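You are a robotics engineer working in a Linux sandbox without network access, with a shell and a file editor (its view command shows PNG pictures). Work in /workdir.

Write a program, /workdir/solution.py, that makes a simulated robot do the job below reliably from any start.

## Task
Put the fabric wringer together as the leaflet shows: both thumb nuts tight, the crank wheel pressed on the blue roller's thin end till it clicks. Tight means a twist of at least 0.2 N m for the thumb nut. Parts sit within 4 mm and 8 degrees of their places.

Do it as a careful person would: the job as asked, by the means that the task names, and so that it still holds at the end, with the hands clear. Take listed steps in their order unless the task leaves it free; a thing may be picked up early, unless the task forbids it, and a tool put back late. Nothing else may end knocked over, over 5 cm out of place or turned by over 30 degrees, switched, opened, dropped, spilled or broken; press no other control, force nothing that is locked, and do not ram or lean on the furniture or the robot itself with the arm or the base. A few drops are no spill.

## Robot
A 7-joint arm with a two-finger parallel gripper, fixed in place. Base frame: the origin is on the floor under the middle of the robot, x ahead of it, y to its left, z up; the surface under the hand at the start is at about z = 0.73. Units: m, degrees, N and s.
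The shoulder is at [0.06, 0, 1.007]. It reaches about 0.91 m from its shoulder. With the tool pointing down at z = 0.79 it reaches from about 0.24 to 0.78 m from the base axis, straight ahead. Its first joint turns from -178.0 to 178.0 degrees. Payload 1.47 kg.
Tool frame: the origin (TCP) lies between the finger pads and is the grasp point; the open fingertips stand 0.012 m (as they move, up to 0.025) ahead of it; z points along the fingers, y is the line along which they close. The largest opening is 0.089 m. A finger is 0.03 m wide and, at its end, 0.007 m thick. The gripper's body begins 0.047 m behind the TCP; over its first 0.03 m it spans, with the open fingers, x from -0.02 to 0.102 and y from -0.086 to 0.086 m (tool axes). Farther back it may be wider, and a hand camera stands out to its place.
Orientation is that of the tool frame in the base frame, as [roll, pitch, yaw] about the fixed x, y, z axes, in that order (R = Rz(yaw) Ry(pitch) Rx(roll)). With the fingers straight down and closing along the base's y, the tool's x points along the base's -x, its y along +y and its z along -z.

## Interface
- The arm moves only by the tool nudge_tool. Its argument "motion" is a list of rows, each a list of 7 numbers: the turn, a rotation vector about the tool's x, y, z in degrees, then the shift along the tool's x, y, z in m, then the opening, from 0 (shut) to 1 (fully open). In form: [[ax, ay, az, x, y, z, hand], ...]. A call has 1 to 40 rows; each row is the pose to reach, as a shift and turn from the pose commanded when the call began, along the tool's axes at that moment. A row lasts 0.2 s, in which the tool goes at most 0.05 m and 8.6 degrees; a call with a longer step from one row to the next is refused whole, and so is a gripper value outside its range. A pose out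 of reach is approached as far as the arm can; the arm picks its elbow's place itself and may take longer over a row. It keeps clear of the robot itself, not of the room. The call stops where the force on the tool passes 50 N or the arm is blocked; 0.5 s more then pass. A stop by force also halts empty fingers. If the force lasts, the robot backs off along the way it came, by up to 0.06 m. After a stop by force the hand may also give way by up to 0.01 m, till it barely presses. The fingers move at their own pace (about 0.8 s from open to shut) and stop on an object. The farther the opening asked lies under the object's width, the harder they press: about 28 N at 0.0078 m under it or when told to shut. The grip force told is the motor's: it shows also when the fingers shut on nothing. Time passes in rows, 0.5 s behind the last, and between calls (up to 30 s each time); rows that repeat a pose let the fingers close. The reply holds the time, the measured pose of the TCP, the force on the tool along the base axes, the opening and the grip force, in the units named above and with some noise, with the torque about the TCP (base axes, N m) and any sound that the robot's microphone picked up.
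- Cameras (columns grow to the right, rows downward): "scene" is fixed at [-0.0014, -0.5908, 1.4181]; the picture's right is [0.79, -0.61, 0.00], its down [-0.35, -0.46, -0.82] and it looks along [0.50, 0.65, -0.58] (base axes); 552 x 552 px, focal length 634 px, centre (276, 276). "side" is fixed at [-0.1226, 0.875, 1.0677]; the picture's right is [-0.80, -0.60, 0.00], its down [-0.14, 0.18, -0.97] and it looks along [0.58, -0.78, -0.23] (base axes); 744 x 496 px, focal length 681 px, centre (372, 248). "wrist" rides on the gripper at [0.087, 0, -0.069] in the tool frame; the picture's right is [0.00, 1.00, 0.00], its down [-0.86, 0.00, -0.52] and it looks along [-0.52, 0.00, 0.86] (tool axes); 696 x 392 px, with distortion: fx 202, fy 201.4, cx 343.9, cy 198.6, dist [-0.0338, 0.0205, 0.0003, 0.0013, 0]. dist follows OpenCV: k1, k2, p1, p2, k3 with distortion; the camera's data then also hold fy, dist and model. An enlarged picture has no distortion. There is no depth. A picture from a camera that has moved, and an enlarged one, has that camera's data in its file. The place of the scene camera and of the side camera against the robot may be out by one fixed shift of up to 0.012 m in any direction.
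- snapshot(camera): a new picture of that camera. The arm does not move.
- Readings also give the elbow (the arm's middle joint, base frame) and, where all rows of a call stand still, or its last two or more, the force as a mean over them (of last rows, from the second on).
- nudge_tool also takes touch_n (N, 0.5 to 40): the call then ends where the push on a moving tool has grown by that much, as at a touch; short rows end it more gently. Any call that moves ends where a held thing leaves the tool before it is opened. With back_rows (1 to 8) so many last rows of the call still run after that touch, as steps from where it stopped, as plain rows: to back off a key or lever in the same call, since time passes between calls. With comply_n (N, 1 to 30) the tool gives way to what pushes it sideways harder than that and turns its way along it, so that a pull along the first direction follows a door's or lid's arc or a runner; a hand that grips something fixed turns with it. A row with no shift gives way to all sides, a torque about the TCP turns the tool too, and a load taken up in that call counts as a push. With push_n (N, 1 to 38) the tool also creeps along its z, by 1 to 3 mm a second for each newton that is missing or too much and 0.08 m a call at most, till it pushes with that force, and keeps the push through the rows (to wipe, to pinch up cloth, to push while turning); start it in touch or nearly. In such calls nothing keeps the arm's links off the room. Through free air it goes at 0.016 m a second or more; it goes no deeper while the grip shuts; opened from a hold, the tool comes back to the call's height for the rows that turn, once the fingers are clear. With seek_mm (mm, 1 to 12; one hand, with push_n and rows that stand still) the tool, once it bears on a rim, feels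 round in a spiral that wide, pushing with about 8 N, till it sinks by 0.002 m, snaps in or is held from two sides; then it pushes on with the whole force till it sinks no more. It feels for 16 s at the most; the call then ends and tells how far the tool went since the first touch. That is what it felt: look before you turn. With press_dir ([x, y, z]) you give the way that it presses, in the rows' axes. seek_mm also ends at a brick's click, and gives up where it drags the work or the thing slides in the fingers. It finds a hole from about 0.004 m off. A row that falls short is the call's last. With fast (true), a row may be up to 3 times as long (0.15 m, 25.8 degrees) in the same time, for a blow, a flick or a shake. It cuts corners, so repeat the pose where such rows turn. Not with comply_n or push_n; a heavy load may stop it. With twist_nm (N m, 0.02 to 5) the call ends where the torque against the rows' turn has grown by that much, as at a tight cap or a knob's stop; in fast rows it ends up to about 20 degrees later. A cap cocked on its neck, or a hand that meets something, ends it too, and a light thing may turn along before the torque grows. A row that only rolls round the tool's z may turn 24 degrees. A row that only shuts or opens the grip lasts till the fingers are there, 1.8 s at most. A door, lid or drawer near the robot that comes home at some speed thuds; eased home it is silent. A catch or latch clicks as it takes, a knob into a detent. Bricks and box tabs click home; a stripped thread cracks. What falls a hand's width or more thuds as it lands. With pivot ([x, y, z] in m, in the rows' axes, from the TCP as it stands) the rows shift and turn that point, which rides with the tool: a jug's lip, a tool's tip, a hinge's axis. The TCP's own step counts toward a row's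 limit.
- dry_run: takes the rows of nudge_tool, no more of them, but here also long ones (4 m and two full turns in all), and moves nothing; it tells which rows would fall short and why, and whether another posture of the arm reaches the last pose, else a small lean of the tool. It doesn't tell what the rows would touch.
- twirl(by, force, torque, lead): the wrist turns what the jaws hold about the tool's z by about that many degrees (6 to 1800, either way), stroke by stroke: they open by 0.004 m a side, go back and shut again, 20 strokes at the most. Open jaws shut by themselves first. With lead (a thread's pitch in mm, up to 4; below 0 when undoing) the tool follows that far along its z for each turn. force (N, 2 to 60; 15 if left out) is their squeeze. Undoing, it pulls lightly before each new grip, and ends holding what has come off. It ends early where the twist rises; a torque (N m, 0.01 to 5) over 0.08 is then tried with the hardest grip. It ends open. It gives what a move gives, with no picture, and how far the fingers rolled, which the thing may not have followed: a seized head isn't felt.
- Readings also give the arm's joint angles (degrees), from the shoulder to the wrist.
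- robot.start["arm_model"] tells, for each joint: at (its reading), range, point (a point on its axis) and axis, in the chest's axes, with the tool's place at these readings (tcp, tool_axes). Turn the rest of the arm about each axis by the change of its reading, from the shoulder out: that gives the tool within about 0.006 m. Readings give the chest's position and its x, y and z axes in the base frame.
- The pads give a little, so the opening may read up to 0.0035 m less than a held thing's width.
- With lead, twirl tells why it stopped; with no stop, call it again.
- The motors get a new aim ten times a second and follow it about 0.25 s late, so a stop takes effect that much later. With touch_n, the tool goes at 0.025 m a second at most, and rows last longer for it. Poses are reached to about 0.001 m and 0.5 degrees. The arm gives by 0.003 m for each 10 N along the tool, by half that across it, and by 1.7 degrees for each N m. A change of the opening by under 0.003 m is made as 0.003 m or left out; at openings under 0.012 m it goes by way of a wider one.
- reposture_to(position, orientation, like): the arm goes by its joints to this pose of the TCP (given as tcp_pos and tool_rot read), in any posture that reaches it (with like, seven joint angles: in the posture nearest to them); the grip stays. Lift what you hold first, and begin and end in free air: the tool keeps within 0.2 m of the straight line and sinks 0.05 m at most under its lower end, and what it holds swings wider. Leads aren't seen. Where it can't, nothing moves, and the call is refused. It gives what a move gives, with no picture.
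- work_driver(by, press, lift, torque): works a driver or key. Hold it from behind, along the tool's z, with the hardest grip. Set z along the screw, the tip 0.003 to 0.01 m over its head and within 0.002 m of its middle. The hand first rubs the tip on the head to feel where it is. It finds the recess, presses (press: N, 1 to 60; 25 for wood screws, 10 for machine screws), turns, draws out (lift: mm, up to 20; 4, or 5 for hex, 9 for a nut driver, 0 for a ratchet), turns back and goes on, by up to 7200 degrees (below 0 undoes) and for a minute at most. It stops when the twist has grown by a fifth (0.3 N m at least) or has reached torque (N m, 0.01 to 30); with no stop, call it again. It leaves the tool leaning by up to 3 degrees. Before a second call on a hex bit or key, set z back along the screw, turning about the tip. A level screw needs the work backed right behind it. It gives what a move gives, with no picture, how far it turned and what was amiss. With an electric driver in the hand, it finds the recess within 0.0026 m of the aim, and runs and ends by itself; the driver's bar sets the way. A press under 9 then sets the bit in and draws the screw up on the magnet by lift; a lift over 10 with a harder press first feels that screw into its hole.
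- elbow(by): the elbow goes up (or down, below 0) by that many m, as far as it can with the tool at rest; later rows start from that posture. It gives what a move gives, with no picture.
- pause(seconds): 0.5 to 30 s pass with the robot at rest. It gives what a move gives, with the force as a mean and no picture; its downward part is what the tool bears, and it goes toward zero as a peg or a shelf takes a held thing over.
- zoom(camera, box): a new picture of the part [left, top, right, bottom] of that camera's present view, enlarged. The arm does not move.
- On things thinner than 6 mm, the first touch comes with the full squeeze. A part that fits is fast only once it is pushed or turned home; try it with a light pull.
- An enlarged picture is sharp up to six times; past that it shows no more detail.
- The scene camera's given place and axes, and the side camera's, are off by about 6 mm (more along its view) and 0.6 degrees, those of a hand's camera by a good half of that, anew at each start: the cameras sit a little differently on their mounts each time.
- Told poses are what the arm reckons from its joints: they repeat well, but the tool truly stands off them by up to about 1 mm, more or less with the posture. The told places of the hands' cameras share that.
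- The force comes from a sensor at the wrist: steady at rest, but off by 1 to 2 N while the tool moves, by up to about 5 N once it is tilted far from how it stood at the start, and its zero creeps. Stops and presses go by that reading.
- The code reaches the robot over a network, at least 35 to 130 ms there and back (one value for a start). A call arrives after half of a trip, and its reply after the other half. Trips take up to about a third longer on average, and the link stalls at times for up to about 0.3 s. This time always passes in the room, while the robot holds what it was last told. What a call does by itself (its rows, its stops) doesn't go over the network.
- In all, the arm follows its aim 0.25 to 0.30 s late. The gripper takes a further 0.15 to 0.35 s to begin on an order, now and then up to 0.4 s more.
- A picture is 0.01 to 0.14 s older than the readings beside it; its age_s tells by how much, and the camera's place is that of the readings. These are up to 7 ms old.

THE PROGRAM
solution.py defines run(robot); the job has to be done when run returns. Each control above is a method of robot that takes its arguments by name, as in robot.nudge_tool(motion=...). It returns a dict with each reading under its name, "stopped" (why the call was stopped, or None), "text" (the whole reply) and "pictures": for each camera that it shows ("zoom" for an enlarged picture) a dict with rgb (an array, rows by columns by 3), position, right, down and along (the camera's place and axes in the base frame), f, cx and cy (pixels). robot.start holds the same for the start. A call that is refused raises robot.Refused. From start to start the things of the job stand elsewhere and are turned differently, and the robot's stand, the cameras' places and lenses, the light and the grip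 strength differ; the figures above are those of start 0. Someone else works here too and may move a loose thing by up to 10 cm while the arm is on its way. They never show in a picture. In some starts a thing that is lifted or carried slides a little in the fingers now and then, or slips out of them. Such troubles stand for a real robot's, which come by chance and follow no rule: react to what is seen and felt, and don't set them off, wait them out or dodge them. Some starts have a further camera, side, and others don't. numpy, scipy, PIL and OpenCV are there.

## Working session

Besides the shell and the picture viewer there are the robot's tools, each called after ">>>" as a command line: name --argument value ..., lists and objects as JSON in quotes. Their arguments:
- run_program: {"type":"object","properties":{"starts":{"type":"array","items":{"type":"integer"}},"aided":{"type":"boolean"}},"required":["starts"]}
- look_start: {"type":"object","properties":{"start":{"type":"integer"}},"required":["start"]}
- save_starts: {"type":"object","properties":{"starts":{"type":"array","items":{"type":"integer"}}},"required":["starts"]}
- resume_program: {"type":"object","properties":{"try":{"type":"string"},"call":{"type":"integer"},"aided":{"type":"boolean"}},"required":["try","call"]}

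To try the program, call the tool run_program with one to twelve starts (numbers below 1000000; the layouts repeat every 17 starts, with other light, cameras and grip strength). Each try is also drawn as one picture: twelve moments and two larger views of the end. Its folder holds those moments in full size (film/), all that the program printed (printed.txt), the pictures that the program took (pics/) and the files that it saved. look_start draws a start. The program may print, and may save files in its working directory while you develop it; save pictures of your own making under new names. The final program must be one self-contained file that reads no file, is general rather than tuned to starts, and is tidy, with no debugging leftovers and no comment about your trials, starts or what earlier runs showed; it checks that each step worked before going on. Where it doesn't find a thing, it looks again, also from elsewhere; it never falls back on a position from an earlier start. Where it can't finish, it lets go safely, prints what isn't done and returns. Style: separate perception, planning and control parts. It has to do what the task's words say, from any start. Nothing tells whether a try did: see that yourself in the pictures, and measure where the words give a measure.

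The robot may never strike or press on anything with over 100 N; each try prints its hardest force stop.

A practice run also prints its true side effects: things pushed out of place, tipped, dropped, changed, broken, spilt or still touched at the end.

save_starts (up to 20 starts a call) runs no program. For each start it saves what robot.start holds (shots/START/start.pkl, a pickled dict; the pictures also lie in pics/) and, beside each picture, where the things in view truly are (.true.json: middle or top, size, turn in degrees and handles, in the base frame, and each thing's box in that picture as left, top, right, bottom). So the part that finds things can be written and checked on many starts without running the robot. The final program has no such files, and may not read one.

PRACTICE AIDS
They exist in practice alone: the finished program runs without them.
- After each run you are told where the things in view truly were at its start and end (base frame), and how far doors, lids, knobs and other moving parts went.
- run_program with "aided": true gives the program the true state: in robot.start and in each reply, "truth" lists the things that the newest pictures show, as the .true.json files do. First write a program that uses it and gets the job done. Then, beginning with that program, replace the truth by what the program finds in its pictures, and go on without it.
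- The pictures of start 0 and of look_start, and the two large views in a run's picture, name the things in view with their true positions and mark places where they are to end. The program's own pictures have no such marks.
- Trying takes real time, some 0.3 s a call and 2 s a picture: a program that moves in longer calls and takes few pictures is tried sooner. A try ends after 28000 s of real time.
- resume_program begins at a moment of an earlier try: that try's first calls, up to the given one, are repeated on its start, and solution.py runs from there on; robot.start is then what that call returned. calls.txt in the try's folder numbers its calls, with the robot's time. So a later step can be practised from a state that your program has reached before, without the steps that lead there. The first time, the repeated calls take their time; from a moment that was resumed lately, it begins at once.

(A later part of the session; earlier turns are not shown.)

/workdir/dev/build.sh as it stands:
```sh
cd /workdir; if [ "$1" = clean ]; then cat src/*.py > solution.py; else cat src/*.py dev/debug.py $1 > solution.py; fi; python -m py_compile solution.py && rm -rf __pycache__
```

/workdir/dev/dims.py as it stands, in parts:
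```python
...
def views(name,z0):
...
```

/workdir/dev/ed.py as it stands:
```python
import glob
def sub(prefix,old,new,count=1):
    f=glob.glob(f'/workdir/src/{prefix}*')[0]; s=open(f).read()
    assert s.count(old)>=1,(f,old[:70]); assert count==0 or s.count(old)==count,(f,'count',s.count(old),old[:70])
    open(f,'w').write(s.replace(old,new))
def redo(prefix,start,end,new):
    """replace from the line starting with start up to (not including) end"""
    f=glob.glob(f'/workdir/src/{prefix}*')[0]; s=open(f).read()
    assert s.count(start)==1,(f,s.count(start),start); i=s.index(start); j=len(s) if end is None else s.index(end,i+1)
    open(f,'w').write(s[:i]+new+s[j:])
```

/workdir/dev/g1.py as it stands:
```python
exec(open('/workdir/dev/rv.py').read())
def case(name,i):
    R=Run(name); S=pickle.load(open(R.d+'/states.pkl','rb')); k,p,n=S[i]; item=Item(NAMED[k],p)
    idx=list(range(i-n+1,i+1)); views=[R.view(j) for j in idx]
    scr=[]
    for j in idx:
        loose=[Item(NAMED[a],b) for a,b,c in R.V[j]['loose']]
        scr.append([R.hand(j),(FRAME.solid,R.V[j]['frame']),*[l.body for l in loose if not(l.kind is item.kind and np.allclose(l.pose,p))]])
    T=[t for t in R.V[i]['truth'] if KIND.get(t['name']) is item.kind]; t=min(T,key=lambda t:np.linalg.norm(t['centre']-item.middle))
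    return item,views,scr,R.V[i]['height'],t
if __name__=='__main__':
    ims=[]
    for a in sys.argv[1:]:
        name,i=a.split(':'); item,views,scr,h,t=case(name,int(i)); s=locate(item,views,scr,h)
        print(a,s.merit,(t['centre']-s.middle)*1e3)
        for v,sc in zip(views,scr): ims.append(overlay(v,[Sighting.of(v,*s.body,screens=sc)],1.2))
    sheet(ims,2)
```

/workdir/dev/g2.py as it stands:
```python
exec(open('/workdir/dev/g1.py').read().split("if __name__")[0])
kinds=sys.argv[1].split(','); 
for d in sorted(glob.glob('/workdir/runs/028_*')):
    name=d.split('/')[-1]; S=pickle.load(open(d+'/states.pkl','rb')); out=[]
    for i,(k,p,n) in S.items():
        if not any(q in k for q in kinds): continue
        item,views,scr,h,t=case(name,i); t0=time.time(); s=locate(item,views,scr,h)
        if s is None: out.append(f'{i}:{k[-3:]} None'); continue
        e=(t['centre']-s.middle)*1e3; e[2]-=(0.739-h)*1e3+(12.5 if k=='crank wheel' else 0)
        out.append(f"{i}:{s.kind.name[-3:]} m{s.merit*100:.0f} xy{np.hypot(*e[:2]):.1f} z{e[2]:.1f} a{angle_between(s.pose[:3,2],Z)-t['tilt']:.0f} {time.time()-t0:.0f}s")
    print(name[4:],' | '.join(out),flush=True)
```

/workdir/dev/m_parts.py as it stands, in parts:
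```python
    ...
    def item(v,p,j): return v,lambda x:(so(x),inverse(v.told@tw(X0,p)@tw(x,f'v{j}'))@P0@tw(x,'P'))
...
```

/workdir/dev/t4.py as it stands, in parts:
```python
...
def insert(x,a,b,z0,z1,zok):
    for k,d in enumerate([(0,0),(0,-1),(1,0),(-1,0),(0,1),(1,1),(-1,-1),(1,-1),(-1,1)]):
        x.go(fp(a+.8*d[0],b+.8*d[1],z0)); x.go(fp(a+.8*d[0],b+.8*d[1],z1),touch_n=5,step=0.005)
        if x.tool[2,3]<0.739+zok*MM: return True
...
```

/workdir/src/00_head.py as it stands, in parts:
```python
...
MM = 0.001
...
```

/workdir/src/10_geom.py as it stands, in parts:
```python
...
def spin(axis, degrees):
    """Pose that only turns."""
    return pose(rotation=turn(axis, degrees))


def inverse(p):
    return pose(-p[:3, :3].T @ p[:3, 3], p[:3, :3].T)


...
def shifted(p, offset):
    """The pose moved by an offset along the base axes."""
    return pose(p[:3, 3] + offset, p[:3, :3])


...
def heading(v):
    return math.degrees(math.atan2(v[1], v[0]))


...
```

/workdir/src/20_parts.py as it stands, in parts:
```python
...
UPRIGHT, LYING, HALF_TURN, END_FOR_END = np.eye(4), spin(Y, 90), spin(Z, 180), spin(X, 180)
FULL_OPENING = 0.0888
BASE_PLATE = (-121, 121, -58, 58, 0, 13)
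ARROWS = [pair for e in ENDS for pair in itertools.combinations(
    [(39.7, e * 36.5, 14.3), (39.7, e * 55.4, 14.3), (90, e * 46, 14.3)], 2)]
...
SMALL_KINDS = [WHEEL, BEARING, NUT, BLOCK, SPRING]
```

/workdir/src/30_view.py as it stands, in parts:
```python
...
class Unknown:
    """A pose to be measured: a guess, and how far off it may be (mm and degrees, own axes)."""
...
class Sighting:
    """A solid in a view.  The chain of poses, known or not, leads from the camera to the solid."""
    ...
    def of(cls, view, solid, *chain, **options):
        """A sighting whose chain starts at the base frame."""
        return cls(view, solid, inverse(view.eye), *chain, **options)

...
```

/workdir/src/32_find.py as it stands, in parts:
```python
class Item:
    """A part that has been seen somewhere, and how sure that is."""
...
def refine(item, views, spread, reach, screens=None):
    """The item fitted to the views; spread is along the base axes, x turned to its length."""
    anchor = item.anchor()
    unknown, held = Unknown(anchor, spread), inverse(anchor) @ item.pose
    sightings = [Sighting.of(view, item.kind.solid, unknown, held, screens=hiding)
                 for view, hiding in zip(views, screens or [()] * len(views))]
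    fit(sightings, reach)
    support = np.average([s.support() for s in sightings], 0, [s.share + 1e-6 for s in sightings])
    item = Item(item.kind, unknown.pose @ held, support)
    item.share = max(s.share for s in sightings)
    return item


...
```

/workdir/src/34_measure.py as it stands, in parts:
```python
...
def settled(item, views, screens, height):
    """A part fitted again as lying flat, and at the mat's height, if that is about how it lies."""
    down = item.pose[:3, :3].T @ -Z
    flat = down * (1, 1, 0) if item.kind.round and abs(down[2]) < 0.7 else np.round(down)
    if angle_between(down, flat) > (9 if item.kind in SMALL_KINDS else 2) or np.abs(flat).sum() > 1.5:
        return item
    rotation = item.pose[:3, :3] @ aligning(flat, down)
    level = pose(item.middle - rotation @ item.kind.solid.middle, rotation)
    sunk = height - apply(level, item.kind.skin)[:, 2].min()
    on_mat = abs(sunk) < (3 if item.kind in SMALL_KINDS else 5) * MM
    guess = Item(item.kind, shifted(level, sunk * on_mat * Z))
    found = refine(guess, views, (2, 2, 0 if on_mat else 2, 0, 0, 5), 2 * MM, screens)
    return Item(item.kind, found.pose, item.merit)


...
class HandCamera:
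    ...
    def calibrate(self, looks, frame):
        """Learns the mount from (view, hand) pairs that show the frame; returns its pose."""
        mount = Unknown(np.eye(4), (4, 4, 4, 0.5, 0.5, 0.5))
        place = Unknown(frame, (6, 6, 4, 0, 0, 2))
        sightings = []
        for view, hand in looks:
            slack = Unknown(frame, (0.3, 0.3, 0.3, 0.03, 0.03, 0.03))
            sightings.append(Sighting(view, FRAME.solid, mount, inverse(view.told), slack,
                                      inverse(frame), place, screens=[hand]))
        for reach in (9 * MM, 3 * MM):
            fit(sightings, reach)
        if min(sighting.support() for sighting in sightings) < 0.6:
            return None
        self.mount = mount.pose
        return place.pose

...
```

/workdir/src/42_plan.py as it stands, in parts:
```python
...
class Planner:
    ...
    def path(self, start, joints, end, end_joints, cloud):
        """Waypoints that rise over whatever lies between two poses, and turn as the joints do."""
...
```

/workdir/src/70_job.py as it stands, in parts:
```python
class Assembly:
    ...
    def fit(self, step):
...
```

View /workdir/dev/m.png

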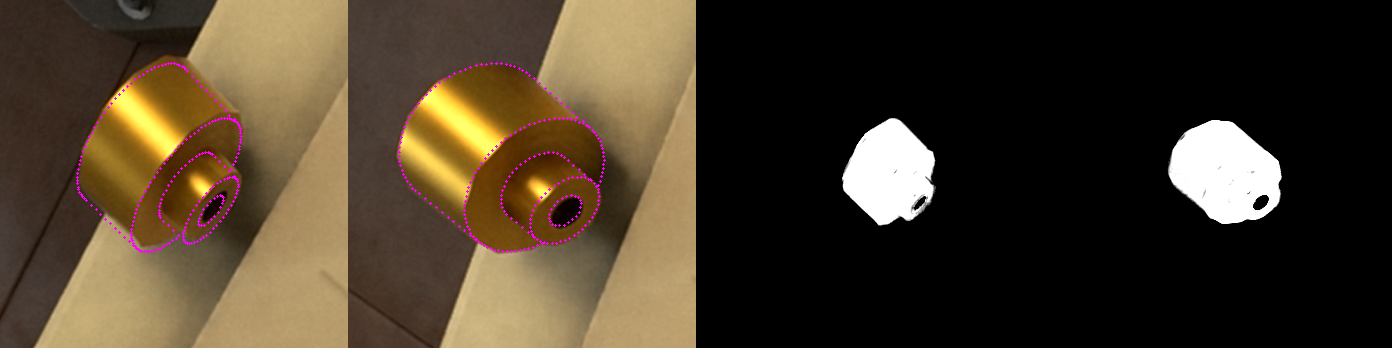

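```bash
cd /workdir && cat > /tmp/e.py <<'E'
import sys; sys.path.insert(0,'/workdir/dev')
from ed import *
sub('32','''    """The item fitted to the views; spread is along the base axes, x turned to its length."""
''','''    """The item fitted to the views; spread is along the base axes, x turned to its length.

    The last view is trusted; the others may be a little off from it.
    """
''')
sub('32','''    sightings = [Sighting.of(view, item.kind.solid, unknown, held, screens=hiding)
                 for view, hiding in zip(views, screens or [()] * len(views))]
''','''    slacks = [*(Unknown(np.eye(4), (0.7, 0.7, 0.7, 0, 0, 0)) for _ in views[1:]), np.eye(4)]
    sightings = [Sighting.of(view, item.kind.solid, slack, unknown, held, screens=hiding)
                 for view, slack, hiding in zip(views, slacks, screens or [()] * len(views))]
''')
sub('34','''    guess = Item(item.kind, shifted(level, sunk * on_mat * Z))
''','''    ray = views[-1].eye[:3, 3] - item.middle
    guess = Item(item.kind, shifted(level, sunk * on_mat * ray / ray[2]))
''')
E
python /tmp/e.py; OMP_NUM_THREADS=1 python dev/g2.py pan,nut,rod,spring & OMP_NUM_THREADS=1 python dev/g2.py roller,bar,wheel,block,bearing > /tmp/o2; wait; cat /tmp/o2
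```

```text
start14 11:pan m89 xy2.0 z0.0 a0 0s | 13:rod m63 xy1.1 z0.3 a0 2s | 15:rod m68 xy1.5 z0.8 a0 1s | 17:nut m95 xy1.0 z-0.4 a0 1s | 19:ing m98 xy2.1 z-0.0 a0 0s | 21:nut m98 xy0.3 z-0.0 a-0 3s | 23:nut m96 xy1.1 z-1.2 a0 3s | 29:ing m98 xy0.6 z-0.0 a0 0s
start16 14:pan m90 xy1.8 z0.0 a0 0s | 18:rod m64 xy0.2 z1.1 a0 2s | 20:rod m80 xy1.1 z-0.1 a0 2s | 24:nut m88 xy0.6 z-0.4 a0 1s | 26:ing m98 xy0.3 z0.0 a0 0s | 28:nut m92 xy0.4 z-0.0 a1 0s | 30:nut m97 xy0.1 z0.9 a1 0s | 32:ing m98 xy1.1 z-0.0 a0 0s
start2 11:pan m92 xy1.0 z0.0 a0 0s | 13:rod m70 xy0.7 z1.4 a0 2s | 15:rod m73 xy0.6 z1.6 a0 2s | 17:ing m98 xy0.8 z-2.4 a0 0s | 19:ing m98 xy0.5 z0.0 a0 0s | 21:nut m93 xy0.7 z-0.5 a0 1s | 27:nut m91 xy0.9 z-0.5 a0 1s
start4 11:pan m80 xy1.3 z0.0 a0 3s | 13:rod m70 xy1.1 z0.7 a-0 2s | 15:rod m68 xy0.4 z-0.3 a0 1s | 19:nut m74 xy1.8 z-0.4 a0 4s | 21:nut m88 xy1.1 z-0.4 a0 1s | 23:ing m98 xy0.9 z0.0 a0 0s | 29:ing m98 xy0.7 z0.0 a0 0s
start5 14:pan m71 xy1.0 z-0.0 a0 2s | 16:rod m69 xy0.7 z0.8 a0 2s | 20:rod m79 xy1.2 z0.8 a0 2s | 22:nut m96 xy1.4 z-0.4 a0 1s | 24:nut m96 xy1.5 z-0.4 a0 1s | 26:ing m98 xy1.6 z-0.0 a0 0s | 34:ing m98 xy1.3 z0.0 a0 0s
start7 11:pan m94 xy0.6 z0.0 a0 0s | 13:rod m70 xy0.5 z0.4 a0 2s | 15:rod m66 xy1.0 z0.8 a0 2s | 17:nut m93 xy1.1 z-0.4 a0 1s | 27:nut m93 xy0.5 z-0.4 a0 1s | 29:ing m98 xy0.8 z-0.0 a0 0s | 35:ing m90 xy3.9 z-8.8 a-0 0s | 37:ing m96 xy0.3 z-0.7 a-0 0s
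start14 9:eel m83 xy1.4 z0.1 a0 1s | 25:ing m96 xy0.8 z-0.0 a0 1s | 27:ock m96 xy0.5 z-0.0 a0 1s | 31:ock m96 xy0.3 z-0.0 a0 0s | 33:ing m94 xy1.1 z-0.0 a0 1s | 35:ler m82 xy0.4 z0.1 a0 1s | 37:ler m85 xy0.2 z0.9 a0 0s | 39:bar m79 xy1.0 z0.0 a0 3s
start16 12:eel m83 xy0.7 z0.1 a0 1s | 16:ock m94 xy1.1 z0.0 a0 1s | 22:ing m96 xy0.7 z-0.0 a0 1s | 34:ock m96 xy0.2 z0.0 a0 1s | 36:ing m91 xy0.8 z-0.0 a0 1s | 38:ler m86 xy1.7 z-0.3 a0 0s | 40:ler m88 xy0.9 z0.3 a0 0s | 42:bar m84 xy1.4 z0.0 a0 1s
start2 9:eel m83 xy1.7 z0.1 a0 0s | 23:ock m96 xy0.6 z-0.0 a0 0s | 25:ing m98 xy0.6 z0.0 a0 1s | 29:ing m76 xy0.5 z0.0 a0 4s | 31:ock m96 xy0.7 z0.0 a0 0s | 33:ler m87 xy0.2 z0.2 a0 0s | 35:ler m92 xy0.7 z0.7 a0 0s | 37:bar m88 xy0.9 z0.0 a0 0s
start4 9:eel m87 xy0.7 z0.1 a0 1s | 17:ock m95 xy0.2 z-0.0 a0 1s | 25:ock m97 xy0.8 z-0.0 a0 0s | 27:ing m93 xy1.2 z-0.0 a0 1s | 31:ing m81 xy1.0 z-0.0 a0 4s | 33:ler m90 xy0.2 z0.4 a0 1s | 35:ler m89 xy0.4 z0.7 a0 0s | 37:bar m87 xy0.3 z0.0 a0 0s
start5 12:eel m77 xy0.9 z0.1 a0 3s | 18:ock m96 xy1.4 z-0.0 a0 1s | 28:ing m97 xy1.5 z-0.0 a0 1s | 30:ock m95 xy1.1 z0.0 a0 0s | 32:ing m96 xy1.8 z0.0 a0 1s | 36:ler m89 xy1.1 z-0.3 a0 1s | 38:ler m88 xy0.5 z0.4 a0 0s | 40:bar m80 xy1.3 z0.0 a0 3s
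start7 9:eel m79 xy0.8 z0.1 a0 3s | 19:ing m83 xy1.1 z-0.0 a0 1s | 21:ing m95 xy0.2 z-0.0 a0 1s | 23:ock m96 xy1.3 z0.0 a0 1s | 25:ock m96 xy0.9 z-0.0 a0 0s | 31:ler m91 xy0.7 z-0.0 a0 0s | 33:ler m92 xy0.8 z0.3 a0 0s | 39:bar m98 xy0.6 z0.0 a0 0s
```

```bash
cd /workdir && cat > /tmp/e.py <<'E'
import sys; sys.path.insert(0,'/workdir/dev')
from ed import *
sub('32','''    The last view is trusted; the others may be a little off from it.
''','''    The last view is trusted; the others may be a little off, across the line to the last one.
''')
redo('32','    slacks = [*(Unknown','    fit(sightings, reach)\n    support','''    sightings = []
    for view, hiding in zip(views, screens or [()] * len(views)):
        line = spin(Z, heading((view.eye - views[-1].eye)[:3, 3]))
        slack = [] if view is views[-1] else [Unknown(line, (0, 0.8, 0.3, 0, 0, 0)), inverse(line)]
        sightings.append(Sighting.of(view, item.kind.solid, *slack, unknown, held, screens=hiding))
''')
sub('34','''    on_mat = abs(sunk) < (3 if item.kind in SMALL_KINDS else 5) * MM
''','''    if item.kind in SMALL_KINDS and sunk > MAT / 2:
        sunk -= MAT
    resting = abs(sunk) < (3.5 if item.kind in SMALL_KINDS else 5) * MM
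''')
sub('34','sunk * on_mat *','sunk * resting *'); sub('34','0 if on_mat else 2','0 if resting else 2')
sub('34','"""A part fitted again as lying flat, and at the mat\'s height, if that is about how it lies."""','"""A part fitted again as lying flat on the mat or the table, if that is about how it lies."""')
sub('20','FULL_OPENING = 0.0888\n','FULL_OPENING = 0.0888\nMAT = 9 * MM  # how thick the mat is on which the parts are laid out\n')
E
python /tmp/e.py; OMP_NUM_THREADS=1 python dev/g2.py pan,nut & OMP_NUM_THREADS=1 python dev/g2.py rod,spring > /tmp/o2; wait; cat /tmp/o2
```

```text
start14 11:pan m83 xy1.9 z0.0 a0 0s | 17:nut m96 xy1.0 z-0.4 a0 1s | 21:nut m98 xy1.2 z-0.7 a0 3s | 23:nut m95 xy1.1 z-0.7 a-0 3s
start16 14:pan m93 xy1.8 z0.0 a0 1s | 24:nut m86 xy0.6 z-0.4 a0 1s | 28:nut m93 xy0.5 z-0.4 a1 1s | 30:nut m97 xy0.6 z-0.7 a1 0s
start2 11:pan m97 xy1.0 z0.0 a0 1s | 21:nut m93 xy0.6 z-0.5 a0 1s | 27:nut m90 xy0.9 z-0.4 a0 1s
start4 11:pan m90 xy0.6 z0.0 a0 0s | 19:nut m73 xy1.8 z-0.4 a0 4s | 21:nut m87 xy1.1 z-0.5 a0 1s
start5 14:pan m67 xy1.0 z0.0 a0 2s | 22:nut m95 xy1.4 z-0.4 a0 1s | 24:nut m95 xy1.6 z-0.4 a0 1s
start7 11:pan m96 xy0.6 z0.0 a0 0s | 17:nut m95 xy1.1 z-0.4 a0 1s | 27:nut m91 xy0.5 z-0.4 a0 1s
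start14 13:rod m63 xy1.1 z0.2 a0 2s | 15:rod m68 xy1.4 z1.1 a0 1s | 19:ing m98 xy2.1 z-0.0 a0 0s | 29:ing m98 xy0.6 z-0.0 a0 0s
start16 18:rod m63 xy0.1 z1.3 a0 2s | 20:rod m79 xy1.1 z-0.1 a0 2s | 26:ing m98 xy0.3 z-0.0 a0 0s | 32:ing m98 xy1.1 z0.0 a0 0s
start2 13:rod m70 xy1.2 z1.4 a-0 2s | 15:rod m73 xy0.6 z1.4 a0 2s | 17:ing m98 xy0.3 z0.0 a0 0s | 19:ing m98 xy0.5 z0.0 a0 0s
start4 13:rod m68 xy1.1 z1.1 a-0 2s | 15:rod m66 xy1.0 z-0.4 a0 2s | 23:ing m98 xy0.9 z0.0 a0 0s | 29:ing m98 xy0.8 z-0.0 a0 0s
start5 16:rod m69 xy0.8 z0.9 a0 2s | 20:rod m75 xy1.1 z0.5 a-0 2s | 26:ing m98 xy1.6 z0.0 a0 0s | 34:ing m98 xy1.3 z0.0 a0 0s
start7 13:rod m67 xy0.4 z0.4 a0 2s | 15:rod m65 xy0.9 z1.0 a0 2s | 29:ing m98 xy0.8 z-0.0 a0 0s | 35:ing m91 xy1.9 z-2.5 a0 0s | 37:ing m96 xy0.1 z0.2 a-0 0s
```

```bash
cd /workdir && (OMP_NUM_THREADS=1 python dev/p1.py 0 1 2 3 4 5 6 7 8 > /tmp/o1 & OMP_NUM_THREADS=1 python dev/p1.py 9 10 11 12 13 14 15 16 > /tmp/o2; wait; cat /tmp/o1 /tmp/o2); grep -rh "fingers rolled" runs/027_start4/calls.txt runs/0*/printed.txt 2>/dev/null | head -3 | cut -c1-300; grep -n "rolled" dev/*.py | head
```

```text
0 61s pan0.7 bea2.0(t15>15) bea2.2(t15>15)n rol0.4 rol0.5 blo0.7d2 blo1.8d2 spr0.4 spr<shift 1.1 t15>15>0.3 bar0.3 nut0.3 nut1.2 rod1.3(t0>40)d0 rod2.3(t0>40)d0 whe0.7(t45>52)
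1 46s pan0.9 bea1.5(t15>15) bea1.4(t15>15) rol0.7 rol1.1(t10>0) blo0.7d2 blo1.6d2 spr0.5 spr0.5 bar0.5 nut0.4 nut0.4 rod3.9(t0>12)d22 rod3.0(t0>40)d0 whe1.3(t45>45)
2 46s pan0.7 bea1.5(t15>15) bea<shift 1.4 t15>15>1.7(t15>15) rol0.4 rol0.6 blo0.8d2 blo1.6d2 spr0.5 spr0.7 bar0.3 nut0.3 nut0.5 rod1.4(t0>40)d0 rod1.8(t0>40)d0 whe1.5(t45>69)
3 51s pan0.9 bea1.7 bea1.5(t15>15) rol0.7 rol1.1(t10>0) blo0.6d2 blo0.8d2 spr0.4 spr0.5 bar0.5 nut0.4 nut<shift 1.0 t15>15>0.3 rod3.9(t0>12)d22 rod3.0(t0>40)d0 whe1.3(t45>45)
4 30s pan1.0 bea1.7(t15>15) bea2.1(t15>15) rol0.7 rol1.1(t10>0) blo1.1d2 blo1.5d2n spr0.4 spr0.4 bar0.5 nut0.4 nut0.4 rod4.7(t0>12)d22 rod3.3(t10>40)d0 whe1.4(t45>45)
5 47s pan0.7 bea1.7 bea1.2(t15>15) rol0.4 rol0.4 blo0.6d2 blo1.9(t15>15)d2 spr0.3 spr1.6 bar0.3 nut0.3 nut<shift 0.7 t15>15>0.3 rod1.2(t0>40)d0 rod3.3(t0>40)d0 whe1.0(t45>52)
6 62s pan0.8 bea1.8(t15>15) bea1.5(t15>15) rol0.6 rol0.5 blo0.8d2 blo0.8d2 spr0.3 spr0.3 bar0.3 nut0.3 nut0.3 rod2.4(t0>35)d6 rod2.5(t10>40)d0 whe1.6(t45>45)
7 66s pan0.7 bea1.8 bea1.7(t15>15) rol0.4 rol0.5 blo0.7d2 blo1.3d2 spr0.3 spr<shift 0.8 t0>0><shift 6.2 t58>32>0.3 bar0.3 nut0.5 nut0.6 rod1.3(t0>40)d0 rod3.3(t0>40)d0 whe1.0(t45>52)
8 56s pan0.9 bea1.5(t15>15) bea1.6(t15>15) rol0.7 rol1.1(t10>0) blo0.6d2 blo0.7d2 spr0.4 spr0.5 bar0.5 nut0.4 nut0.4 rod4.6(t0>12)d22 rod3.0(t0>40)d0 whe1.3(t45>45)
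9 44s pan0.8 bea1.7(t15>15) bea1.2(t15>15) rol0.5 rol0.6 blo0.7d2 blo2.7(t15>15)d2 spr0.3 spr0.4 bar0.4 nut0.3 nut0.3 rod3.0(t0>35)d6 rod2.8(t0>40)d0 whe1.2(t45>52)
10 44s pan1.0 bea1.7(t15>15) bea2.3(t15>15) rol0.7 rol1.1(t10>0) blo0.7d2 blo1.2d2 spr0.4 spr0.5 bar0.5 nut0.4 nut0.5 rod4.6(t0>12)d22 rod3.3(t0>40)d0 whe1.4(t45>45)
11 52s pan0.9 bea1.5(t15>15) bea<shift 0.8 t0>0>1.5(t15>15) rol0.7 rol0.8 blo0.6d2 blo2.8(t15>15)d2n spr0.3 spr0.9 bar0.5 nut0.3 nut0.4 rod3.7(t0>13)d22 rod3.0(t0>40)d0 whe1.3(t45>45)
12 55s pan0.6 bea1.6(t15>15) bea1.5(t15>15) rol0.7 rol0.4 blo1.0d2 blo0.8d2 spr0.7 spr0.6 bar0.2 nut0.4 nut0.3 rod1.2(t0>40)d0 rod1.4(t0>40)d0 whe<shift 0.4 t0>0><shift 0.4 t0>0><shift 0.4 t0>0><shift 0.4 t0>0> NONE
13 51s pan0.9 bea1.6(t15>15) bea1.4(t15>15) rol0.6 rol0.7 blo0.6d2 blo0.6d2 spr0.3 spr0.4 bar0.4 nut0.3 nut<shift 1.5 t15>15>0.3 rod3.6(t0>13)d22 rod2.8(t0>40)d0 whe1.3(t45>45)
14 53s pan1.0 bea1.5(t15>15) bea1.8(t15>15) rol0.7 rol1.1(t10>0) blo0.6d2 blo2.2(t15>15)d2 spr0.4 spr<shift 0.8 t15>15>0.4 bar0.5 nut0.4 nut<shift 4.7 t32>58>0.3 rod4.7(t0>12)d22 rod3.3(t10>40)d0 whe1.4(t45>45)
15 69s pan0.9 bea1.7 bea<shift 0.6 t0>0>1.6(t15>15) rol0.8 rol1.8(t20>0) blo0.6d2 blo1.5d2 spr0.4 spr0.5 bar0.6 nut0.4 nut1.1 rod4.6(t0>12)d22 rod2.5(t0>40)d0 whe1.2(t45>45)
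16 73s pan0.8 bea1.7(t15>15) bea1.4(t15>15) rol0.6 rol0.5 blo0.6d2 blo0.7d2 spr0.4 spr0.4 bar0.3 nut<shift 1.2 t15>15>0.3 nut<shift 3.6 t0>33><shift 2.8 t32>58>0.3 rod3.5(t0>13)d22 rod2.8(t0>40)d0 whe1.3(t45>45)
twirl [104.9, 16.6, 173.7] F [-0.2, 0.5, 0.2] T [-0.07, -0.01, -0.01] w 0.0416 0  fingers rolled: 1050.0 | strokes: 7 # 18
fingers rolled: 1050.0
twirl [104.9, 16.9, 171.2] F [-0.2, 0.4, 0.2] T [-0.07, -0.04, 0.0] w 0.0416 0  fingers rolled: 900.0 | strokes: 6 # 20
```

```bash
cd /workdir && bash dev/build.sh && cat > dev/sum.sh <<'E'
# usage: sum.sh 029
for d in /workdir/runs/$1_*; do echo "== $(basename $d) $(tail -1 $d/log.txt | cut -d' ' -f1-2)"; grep -E "SETBACK|SLID|set_down| drag|  ! .*(force|block|thud|crack)" $d/log.txt | cut -c1-150 | sed 's/  */ /g' | head -${2:-14}; grep -v "^real" $d/printed.txt | tail -1 | cut -c1-200; done
E
```

```text
(no output)
```

>>> run_program --starts '[2,7,14,16,1]' --aided true

```text
start 2: the program ran to its end; ended at 1270 s after 564 calls; force stops 0; side effects: none; picture: runs/029_start2/film.png
truly, at the start (base frame, m): wringer frame middle [0.61, 0.076, 0.819], turned -179.0 degrees; drip pan middle [0.587, -0.34, 0.747], turned -91.0 degrees; blue drive roller middle [0.645, 0.284, 0.764], turned 179.0 degrees; white roller middle [0.717, 0.293, 0.764], turned 179.0 degrees; top bar middle [0.545, 0.296, 0.745], turned -91.0 degrees; brass bearing middle [0.45, 0.059, 0.748], turned 42.0 degrees; pressure block middle [0.451, 0.14, 0.752], turned -154.0 degrees; red spring middle [0.576, -0.177, 0.749], turned 109.0 degrees; guide rod middle [0.673, -0.311, 0.757], turned -1.0 degrees; brass bearing middle [0.56, -0.038, 0.748], turned -5.0 degrees; pressure block middle [0.642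, -0.103, 0.752], turned 96.0 degrees; red spring middle [0.405, -0.127, 0.74], turned 167.0 degrees; guide rod middle [0.721, -0.312, 0.757], turned -1.0 degrees; thumb nut middle [0.54, -0.09, 0.746], turned 111.0 degrees; thumb nut middle [0.429, 0.002, 0.746], turned -61.0 degrees; crank wheel middle [0.487, -0.379, 0.767], turned -91.0 degrees
truly, at the end (base frame, m): wringer frame middle [0.61, 0.076, 0.819], turned -180.0 degrees; drip pan middle [0.612, 0.076, 0.763], turned 0.0 degrees; blue drive roller middle [0.601, 0.075, 0.791], turned 90.0 degrees; white roller middle [0.61, 0.075, 0.827], turned -89.0 degrees; top bar middle [0.611, 0.075, 0.879], turned -179.0 degrees; brass bearing middle [0.715, 0.077, 0.775], turned 0.0 degrees; pressure block middle [0.715, 0.077, 0.847], turned -179.0 degrees; red spring middle [0.715, 0.077, 0.862], turned -135.0 degrees; guide rod middle [0.611, 0.03, 0.809], turned 90.0 degrees; brass bearing middle [0.505, 0.075, 0.775], turned -179.0 degrees; pressure block middle [0.505, 0.075, 0.847], turned -179.0 degrees; red spring middle [0.505, 0.075, 0.862], turned -76.0 degrees; guide rod middle [0.61, 0.122, 0.809], turned -90.0 degrees; thumb nut middle [0.505, 0.057, 0.892], turned 90.0 degrees; thumb nut middle [0.714, 0.094, 0.892], turned -88.0 degrees; crank wheel middle [0.462, 0.073, 0.791], turned -89.0 degrees
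drip pan: it has slid in the fingers
drip pan: it has slid in the fingers
drip pan: it has slid in the fingers
guide rod: it has slid in the fingers
The wringer is assembled.
real 1853 cpu 242

start 7: the program ran to its end; ended at 385 s after 251 calls; force stops 0; side effects: none; picture: runs/029_start7/film.png
truly, at the start (base frame, m): wringer frame middle [0.403, -0.302, 0.819], turned -136.0 degrees; drip pan middle [0.124, -0.489, 0.747], turned -136.0 degrees; blue drive roller middle [0.608, -0.09, 0.764], turned 134.0 degrees; white roller middle [0.665, -0.135, 0.764], turned 134.0 degrees; top bar middle [0.545, -0.011, 0.745], turned -136.0 degrees; brass bearing middle [0.172, -0.23, 0.748], turned 180.0 degrees; pressure block middle [0.317, -0.249, 0.752], turned -104.0 degrees; red spring middle [0.351, -0.012, 0.737], turned -136.0 degrees; guide rod middle [0.205, -0.529, 0.757], turned -46.0 degrees; brass bearing middle [0.275, -0.295, 0.748], turned 144.0 degrees; pressure block middle [0.227, -0.181, 0.752], turned 41.0 degrees; red spring middle [0.385, -0.172, 0.749], turned 128.0 degrees; guide rod middle [0.238, -0.564, 0.757], turned -46.0 degrees; thumb nut middle [0.23, -0.356, 0.746], turned 83.0 degrees; thumb nut middle [0.26, -0.134, 0.746], turned -102.0 degrees; crank wheel middle [0.026, -0.445, 0.767], turned -136.0 degrees
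truly, at the end (base frame, m): wringer frame middle [0.403, -0.302, 0.819], turned -136.0 degrees; drip pan middle [0.402, -0.303, 0.76], turned 44.0 degrees; blue drive roller middle [0.608, -0.09, 0.764], turned 134.0 degrees; white roller middle [0.665, -0.135, 0.764], turned 134.0 degrees; top bar middle [0.545, -0.011, 0.745], turned -136.0 degrees; brass bearing middle [0.172, -0.23, 0.748], turned 180.0 degrees; pressure block middle [0.317, -0.249, 0.752], turned -104.0 degrees; red spring middle [0.351, -0.012, 0.737], turned -136.0 degrees; guide rod middle [0.205, -0.529, 0.757], turned -46.0 degrees; brass bearing middle [0.275, -0.295, 0.748], turned 144.0 degrees; pressure block middle [0.227, -0.181, 0.752], turned 41.0 degrees; red spring middle [0.385, -0.172, 0.749], turned 128.0 degrees; guide rod middle [0.238, -0.564, 0.757], turned -46.0 degrees; thumb nut middle [0.23, -0.356, 0.746], turned 83.0 degrees; thumb nut middle [0.26, -0.134, 0.746], turned -102.0 degrees; crank wheel middle [0.026, -0.445, 0.767], turned -136.0 degrees
drip pan: it has slid in the fingers
drip pan: it has slid in the fingers
drip pan: it has slid in the fingers
drip pan: it doesn't sit right
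drip pan: it isn't where it was seen
drip pan: it is nowhere to be seen
drip pan: it is nowhere to be seen
drip pan: a place is out of reach
Not fitted: drip pan, bearing, bearing, blue roller, white roller, pressure block, pressure block, spring, spring, top bar, thumb nut, thumb nut, guide rod, guide rod, crank wheel
Withdrawing: a place is out of reach
real 379 cpu 43

start 14: the program ran to its end; ended at 685 s after 450 calls; force stops 0; side effects: none; picture: runs/029_start14/film.png
truly, at the start (base frame, m): wringer frame middle [0.474, 0.442, 0.819], turned -44.0 degrees; drip pan middle [0.668, 0.168, 0.747], turned -44.0 degrees; blue drive roller middle [0.256, 0.641, 0.764], turned -134.0 degrees; white roller middle [0.299, 0.699, 0.764], turned -134.0 degrees; top bar middle [0.179, 0.576, 0.745], turned -44.0 degrees; brass bearing middle [0.239, 0.435, 0.748], turned -81.0 degrees; pressure block middle [0.35, 0.287, 0.752], turned 154.0 degrees; red spring middle [0.547, 0.302, 0.749], turned 76.0 degrees; guide rod middle [0.706, 0.25, 0.757], turned 46.0 degrees; brass bearing middle [0.459, 0.318, 0.748], turned -99.0 degrees; pressure block middle [0.316, 0.44, 0.752], turned -125.0 degrees; red spring middle [0.317, 0.324, 0.749], turned 6.0 degrees; guide rod middle [0.74, 0.284, 0.757], turned 46.0 degrees; thumb nut middle [0.364, 0.216, 0.743], turned 132.0 degrees; thumb nut middle [0.429, 0.178, 0.746], turned 55.0 degrees; crank wheel middle [0.627, 0.069, 0.767], turned -44.0 degrees
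truly, at the end (base frame, m): wringer frame middle [0.474, 0.442, 0.819], turned -44.0 degrees; drip pan middle [0.47, 0.443, 0.763], turned 137.0 degrees; blue drive roller middle [0.481, 0.435, 0.791], turned -134.0 degrees; white roller middle [0.475, 0.442, 0.827], turned -134.0 degrees; top bar middle [0.179, 0.576, 0.745], turned -44.0 degrees; brass bearing middle [0.399, 0.515, 0.775], turned 136.0 degrees; pressure block middle [0.549, 0.368, 0.847], turned 136.0 degrees; red spring middle [0.352, 0.309, 0.749], turned -166.0 degrees; guide rod middle [0.706, 0.25, 0.757], turned 46.0 degrees; brass bearing middle [0.549, 0.368, 0.775], turned -45.0 degrees; pressure block middle [0.399, 0.515, 0.847], turned 136.0 degrees; red spring middle [0.549, 0.368, 0.862], turned 1.0 degrees; guide rod middle [0.74, 0.284, 0.757], turned 46.0 degrees; thumb nut middle [0.364, 0.216, 0.743], turned 132.0 degrees; thumb nut middle [0.429, 0.178, 0.746], turned 55.0 degrees; crank wheel middle [0.627, 0.069, 0.767], turned -44.0 degrees
drip pan: it has slid in the fingers
spring: the frame is nowhere to be seen
spring: the frame is nowhere to be seen
spring: the frame is nowhere to be seen
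spring: the frame is nowhere to be seen
spring: the frame is nowhere to be seen
spring: the frame is nowhere to be seen
spring: the frame is nowhere to be seen
spring: the frame is nowhere to be seen
Not fitted: spring, top bar, thumb nut, thumb nut, guide rod, guide rod, crank wheel
real 784 cpu 116

start 16: the program ran to its end; ended at 1701 s after 856 calls; force stops 6, the hardest at 50 N; side effects: none; picture: runs/029_start16/film.png
truly, at the start (base frame, m): wringer frame middle [0.464, 0.313, 0.819], turned -46.0 degrees; drip pan middle [0.652, 0.035, 0.747], turned -46.0 degrees; blue drive roller middle [0.251, 0.517, 0.764], turned -136.0 degrees; white roller middle [0.295, 0.575, 0.764], turned -136.0 degrees; top bar middle [0.172, 0.455, 0.745], turned -46.0 degrees; brass bearing middle [0.219, 0.264, 0.748], turned 54.0 degrees; pressure block middle [0.421, 0.066, 0.752], turned -129.0 degrees; red spring middle [0.318, 0.312, 0.749], turned -164.0 degrees; guide rod middle [0.692, 0.116, 0.757], turned 44.0 degrees; brass bearing middle [0.379, 0.108, 0.748], turned 56.0 degrees; pressure block middle [0.26, 0.304, 0.752], turned 61.0 degrees; red spring middle [0.462, 0.168, 0.749], turned 22.0 degrees; guide rod middle [0.726, 0.15, 0.757], turned 44.0 degrees; thumb nut middle [0.558, 0.188, 0.746], turned -149.0 degrees; thumb nut middle [0.321, 0.127, 0.742], turned 90.0 degrees; crank wheel middle [0.608, -0.063, 0.767], turned -46.0 degrees
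truly, at the end (base frame, m): wringer frame middle [0.464, 0.313, 0.819], turned -46.0 degrees; drip pan middle [0.464, 0.314, 0.76], turned -46.0 degrees; blue drive roller middle [0.47, 0.307, 0.791], turned -136.0 degrees; white roller middle [0.462, 0.314, 0.827], turned 44.0 degrees; top bar middle [0.464, 0.313, 0.879], turned 135.0 degrees; brass bearing middle [0.537, 0.238, 0.775], turned -46.0 degrees; pressure block middle [0.391, 0.389, 0.847], turned -46.0 degrees; red spring middle [0.391, 0.389, 0.862], turned 156.0 degrees; guide rod middle [0.496, 0.344, 0.809], turned 44.0 degrees; brass bearing middle [0.39, 0.389, 0.775], turned 134.0 degrees; pressure block middle [0.537, 0.239, 0.847], turned 134.0 degrees; red spring middle [0.537, 0.239, 0.862], turned 57.0 degrees; guide rod middle [0.431, 0.282, 0.809], turned 44.0 degrees; thumb nut middle [0.55, 0.25, 0.892], turned -114.0 degrees; thumb nut middle [0.378, 0.376, 0.892], turned 66.0 degrees; crank wheel middle [0.567, 0.207, 0.791], turned 44.0 degrees
bearing: the fingers didn't close on the part
bearing: it isn't where it was seen
white roller: it has slid in the fingers
white roller: it has slid in the fingers
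white roller: it has slid in the fingers
pressure block: the part left the fingers
pressure block: it has slid in the fingers
thumb nut: it doesn't come to lie so that it can be fitted
thumb nut: it doesn't come to lie so that it can be fitted
thumb nut: it isn't where it was seen
guide rod: it has slid in the fingers
guide rod: it has slid in the fingers
The wringer is assembled.
real 2337 cpu 350

start 1: the program ran to its end; ended at 1168 s after 522 calls; force stops 0; side effects: none; picture: runs/029_start1/film.png
truly, at the start (base frame, m): wringer frame middle [0.437, 0.465, 0.819], turned -45.0 degrees; drip pan middle [0.628, 0.189, 0.747], turned -45.0 degrees; blue drive roller middle [0.221, 0.667, 0.764], turned -135.0 degrees; white roller middle [0.265, 0.725, 0.764], turned -135.0 degrees; top bar middle [0.144, 0.603, 0.745], turned -45.0 degrees; brass bearing middle [0.351, 0.33, 0.748], turned -163.0 degrees; pressure block middle [0.261, 0.483, 0.752], turned -38.0 degrees; red spring middle [0.342, 0.419, 0.749], turned 141.0 degrees; guide rod middle [0.667, 0.271, 0.757], turned 45.0 degrees; brass bearing middle [0.264, 0.346, 0.748], turned 5.0 degrees; pressure block middle [0.45, 0.301, 0.752], turned -148.0 degrees; red spring middle [0.391, 0.375, 0.749], turned 88.0 degrees; guide rod middle [0.701, 0.305, 0.757], turned 45.0 degrees; thumb nut middle [0.343, 0.252, 0.746], turned -48.0 degrees; thumb nut middle [0.421, 0.247, 0.746], turned 165.0 degrees; crank wheel middle [0.585, 0.091, 0.767], turned -45.0 degrees
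truly, at the end (base frame, m): wringer frame middle [0.437, 0.465, 0.819], turned -45.0 degrees; drip pan middle [0.437, 0.465, 0.76], turned -45.0 degrees; blue drive roller middle [0.443, 0.459, 0.791], turned -135.0 degrees; white roller middle [0.436, 0.467, 0.827], turned -135.0 degrees; top bar middle [0.437, 0.466, 0.879], turned -45.0 degrees; brass bearing middle [0.362, 0.54, 0.775], turned 135.0 degrees; pressure block middle [0.511, 0.391, 0.847], turned -45.0 degrees; red spring middle [0.362, 0.539, 0.862], turned 60.0 degrees; guide rod middle [0.469, 0.497, 0.809], turned 45.0 degrees; brass bearing middle [0.511, 0.391, 0.775], turned -45.0 degrees; pressure block middle [0.362, 0.539, 0.847], turned 135.0 degrees; red spring middle [0.51, 0.391, 0.862], turned 29.0 degrees; guide rod middle [0.405, 0.433, 0.809], turned 45.0 degrees; thumb nut middle [0.35, 0.527, 0.892], turned -38.0 degrees; thumb nut middle [0.524, 0.404, 0.892], turned 158.0 degrees; crank wheel middle [0.542, 0.361, 0.791], turned 45.0 degrees
drip pan: the frame is nowhere to be seen
drip pan: it has slid in the fingers
drip pan: the frame is nowhere to be seen
drip pan: the frame is nowhere to be seen
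crank wheel: it has slid in the fingers
The wringer is assembled.
real 1594 cpu 195
```

```bash
cd /workdir && bash dev/sum.sh 029
```

```text
== 029_start1 520 1164s
52 99s SETBACK the frame is nowhere to be seen ['fit', 'line_up', 'aim_at', 'sight', 'refind_frame']
55 106s load pic15 0.77 [ 0.6 -0.2 0.8][ 0. 0.7 -0.3] true[ 1.4 0.5 -0.8] tilt0 SLID
55 106s set_down [626.5 189.6 738.9]
65 124s SETBACK it has slid in the fingers ['fit', 'line_up', 'aim_at', 'sight', 'watch_load']
88 157s SETBACK the frame is nowhere to be seen ['fit', 'line_up', 'aim_at', 'sight', 'refind_frame']
91 160s load pic24 0.8 [0.6 0.2 3.9][-0.1 0.8 0.3] true[-0.4 -0.6 -3.9] tilt0 SLID
100 176s SETBACK the frame is nowhere to be seen ['fit', 'line_up', 'aim_at', 'sight', 'refind_frame']
484 1098s load pic113 0.95 [ 2.9 -0.3 -2.7][ 0.5 -0.6 -0.5] true[0.2 0.3 1.2] tilt90 SLID
484 1098s set_down [584.6 91.6 738.9]
494 1117s SETBACK it has slid in the fingers ['fit', 'line_up', 'aim_at', 'sight', 'watch_load']
The wringer is assembled.
== 029_start14 445 678s
45 84s load pic12 0.76 [-1.3 0.1 -0.1][-0. -3.4 0.1] true[ 4.1 -0.1 -0.7] tilt0 SLID
45 84s set_down [667. 169.5 739.1]
54 100s SETBACK it has slid in the fingers ['fit', 'line_up', 'aim_at', 'sight', 'watch_load']
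287 458s set_down [351.7 307.8 739.1]
318 500s SETBACK the frame is nowhere to be seen ['fit', 'line_up', 'aim_at', 'sight', 'refind_frame']
330 518s SETBACK the frame is nowhere to be seen ['fit', 'line_up', 'aim_at', 'sight', 'refind_frame']
330 518s set_down [352. 308.4 739.1]
361 559s SETBACK the frame is nowhere to be seen ['fit', 'line_up', 'aim_at', 'sight', 'refind_frame']
373 576s SETBACK the frame is nowhere to be seen ['fit', 'line_up', 'aim_at', 'sight', 'refind_frame']
385 594s SETBACK the frame is nowhere to be seen ['fit', 'line_up', 'aim_at', 'sight', 'refind_frame']
385 594s set_down [352.3 308.5 739.1]
416 635s SETBACK the frame is nowhere to be seen ['fit', 'line_up', 'aim_at', 'sight', 'refind_frame']
428 653s SETBACK the frame is nowhere to be seen ['fit', 'line_up', 'aim_at', 'sight', 'refind_frame']
440 671s SETBACK the frame is nowhere to be seen ['fit', 'line_up', 'aim_at', 'sight', 'refind_frame']
Not fitted: spring, top bar, thumb nut, thumb nut, guide rod, guide rod, crank wheel
== 029_start16 854 1697s
64 113s SETBACK the fingers didn't close on the part ['fit', 'fetch', 'take', 'grip']
71 123s SETBACK it isn't where it was seen ['fit', 'fetch', 'take', 'approach', 'confirm']
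173 280s load pic41 0.74 [-0.1 0.2 0. ][ 0. -3.1 -0.1] true[-0.5 0.6 3.1] tilt88 SLID
173 280s set_down [296.9 574. 765.1]
179 292s load pic42 0.73 [-0.7 0.3 1.9][ 0. -1.7 -0.1] true[ 1.3 -1. 1.5] tilt91 SLID
184 300s SETBACK it has slid in the fingers ['fit', 'line_up', 'aim_at', 'sight', 'watch_load']
199 320s load pic46 0.59 [0.2 0.6 3.2][ 0. -3.4 0.1] true[-0.4 0.1 2.1] tilt86 SLID
199 320s set_down [296.5 574.2 765.7]
204 330s load pic47 0.89 [1.4 0.1 3.1][ 0. -6.8 -0. ] true[ 1.8 -1.1 2.1] tilt86 SLID
209 338s SETBACK it has slid in the fingers ['fit', 'line_up', 'aim_at', 'sight', 'watch_load']
226 362s load pic51 0.75 [ 0.4 0.3 -1.2][ 0. -1.4 0.1] true[-0.8 -0.3 3.1] tilt90 SLID
226 362s set_down [296.3 575.2 765.7]
236 380s SETBACK it has slid in the fingers ['fit', 'line_up', 'aim_at', 'sight', 'watch_load']
278 439s SETBACK the part left the fingers ['fit', 'line_up', 'aim_at', 'travel', 'move', 'move']
The wringer is assembled.
== 029_start2 562 1267s
44 84s load pic12 0.89 [-0.2 0.1 0.7][ 0. -2.2 0.1] true[-0.6 -0.6 -1.8] tilt0 SLID
44 84s set_down [ 587.8 -340.4 739.2]
52 99s SETBACK it has slid in the fingers ['fit', 'line_up', 'aim_at', 'sight', 'watch_load']
66 116s load pic17 0.96 [-0.1 0.3 0.9][ 0. -2.1 0.1] true[-0.8 0.4 -1.6] tilt0 SLID
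66 116s set_down [ 587.9 -340.6 739.2]
69 121s load pic18 0.75 [-0.2 0.2 4.2][-0. 1.5 0.1] true[ 0.1 0.2 -3.4] tilt2 SLID
74 129s SETBACK it has slid in the fingers ['fit', 'line_up', 'aim_at', 'sight', 'watch_load']
88 146s load pic22 0.95 [-0.5 0.3 0.8][ 0. -2. 0.2] true[-0.6 0.2 -1.3] tilt0 SLID
88 146s set_down [ 588. -341.4 739.2]
96 158s SETBACK it has slid in the fingers ['fit', 'line_up', 'aim_at', 'sight', 'watch_load']
110 175s load pic27 0.97 [-0.2 0.4 -0.1][-0. -0.8 0.4] true[ 0.9 -0.1 -0. ] tilt0 SLID
171 273s set_down [ 479.1 -160.5 739.2]
474 1059s load pic108 0.85 [-0.8 0.1 -4.7][-0. -2. 0.1] true[0.6 0.6 4.4] tilt90 SLID
474 1059s set_down [ 673.3 -310.5 756.6]
The wringer is assembled.
== 029_start7 251 385s
43 80s load pic11 0.76 [ 2.5 -0.5 0.6][ 0. -3. 0.1] true[-1. -0.2 -1.7] tilt0 SLID
43 80s set_down [ 125. -487.9 739.2]
52 94s SETBACK it has slid in the fingers ['fit', 'line_up', 'aim_at', 'sight', 'watch_load']
79 130s load pic18 0.75 [-0. -0.5 -1.3][ 0. -1.3 -0.1] true[-0.3 -0.2 1.5] tilt1 SLID
79 130s set_down [ 124.1 -488.8 739.2]
83 139s load pic19 0.81 [ 0.1 -0. -0.2][ 0. -1.7 -0.1] true[-0.6 -0. -0.1] tilt0 SLID
88 146s SETBACK it has slid in the fingers ['fit', 'enter', 'aim_at', 'sight', 'watch_load']
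105 169s load pic24 0.77 [-4.2 0.1 0. ][-0. 1. -0.2] true[ 3.2 -0. 1.1] tilt0 SLID
105 169s set_down [ 123.5 -487.5 739.2]
114 185s SETBACK it has slid in the fingers ['fit', 'line_up', 'aim_at', 'sight', 'watch_load']
147 226s SETBACK it doesn't sit right ['fit', 'check']
153 236s SETBACK it isn't where it was seen ['fit', 'fetch', 'take', 'approach', 'confirm']
184 284s SETBACK it is nowhere to be seen ['fit', 'fetch']
215 329s SETBACK it is nowhere to be seen ['fit', 'fetch']
Withdrawing: a place is out of reach
```

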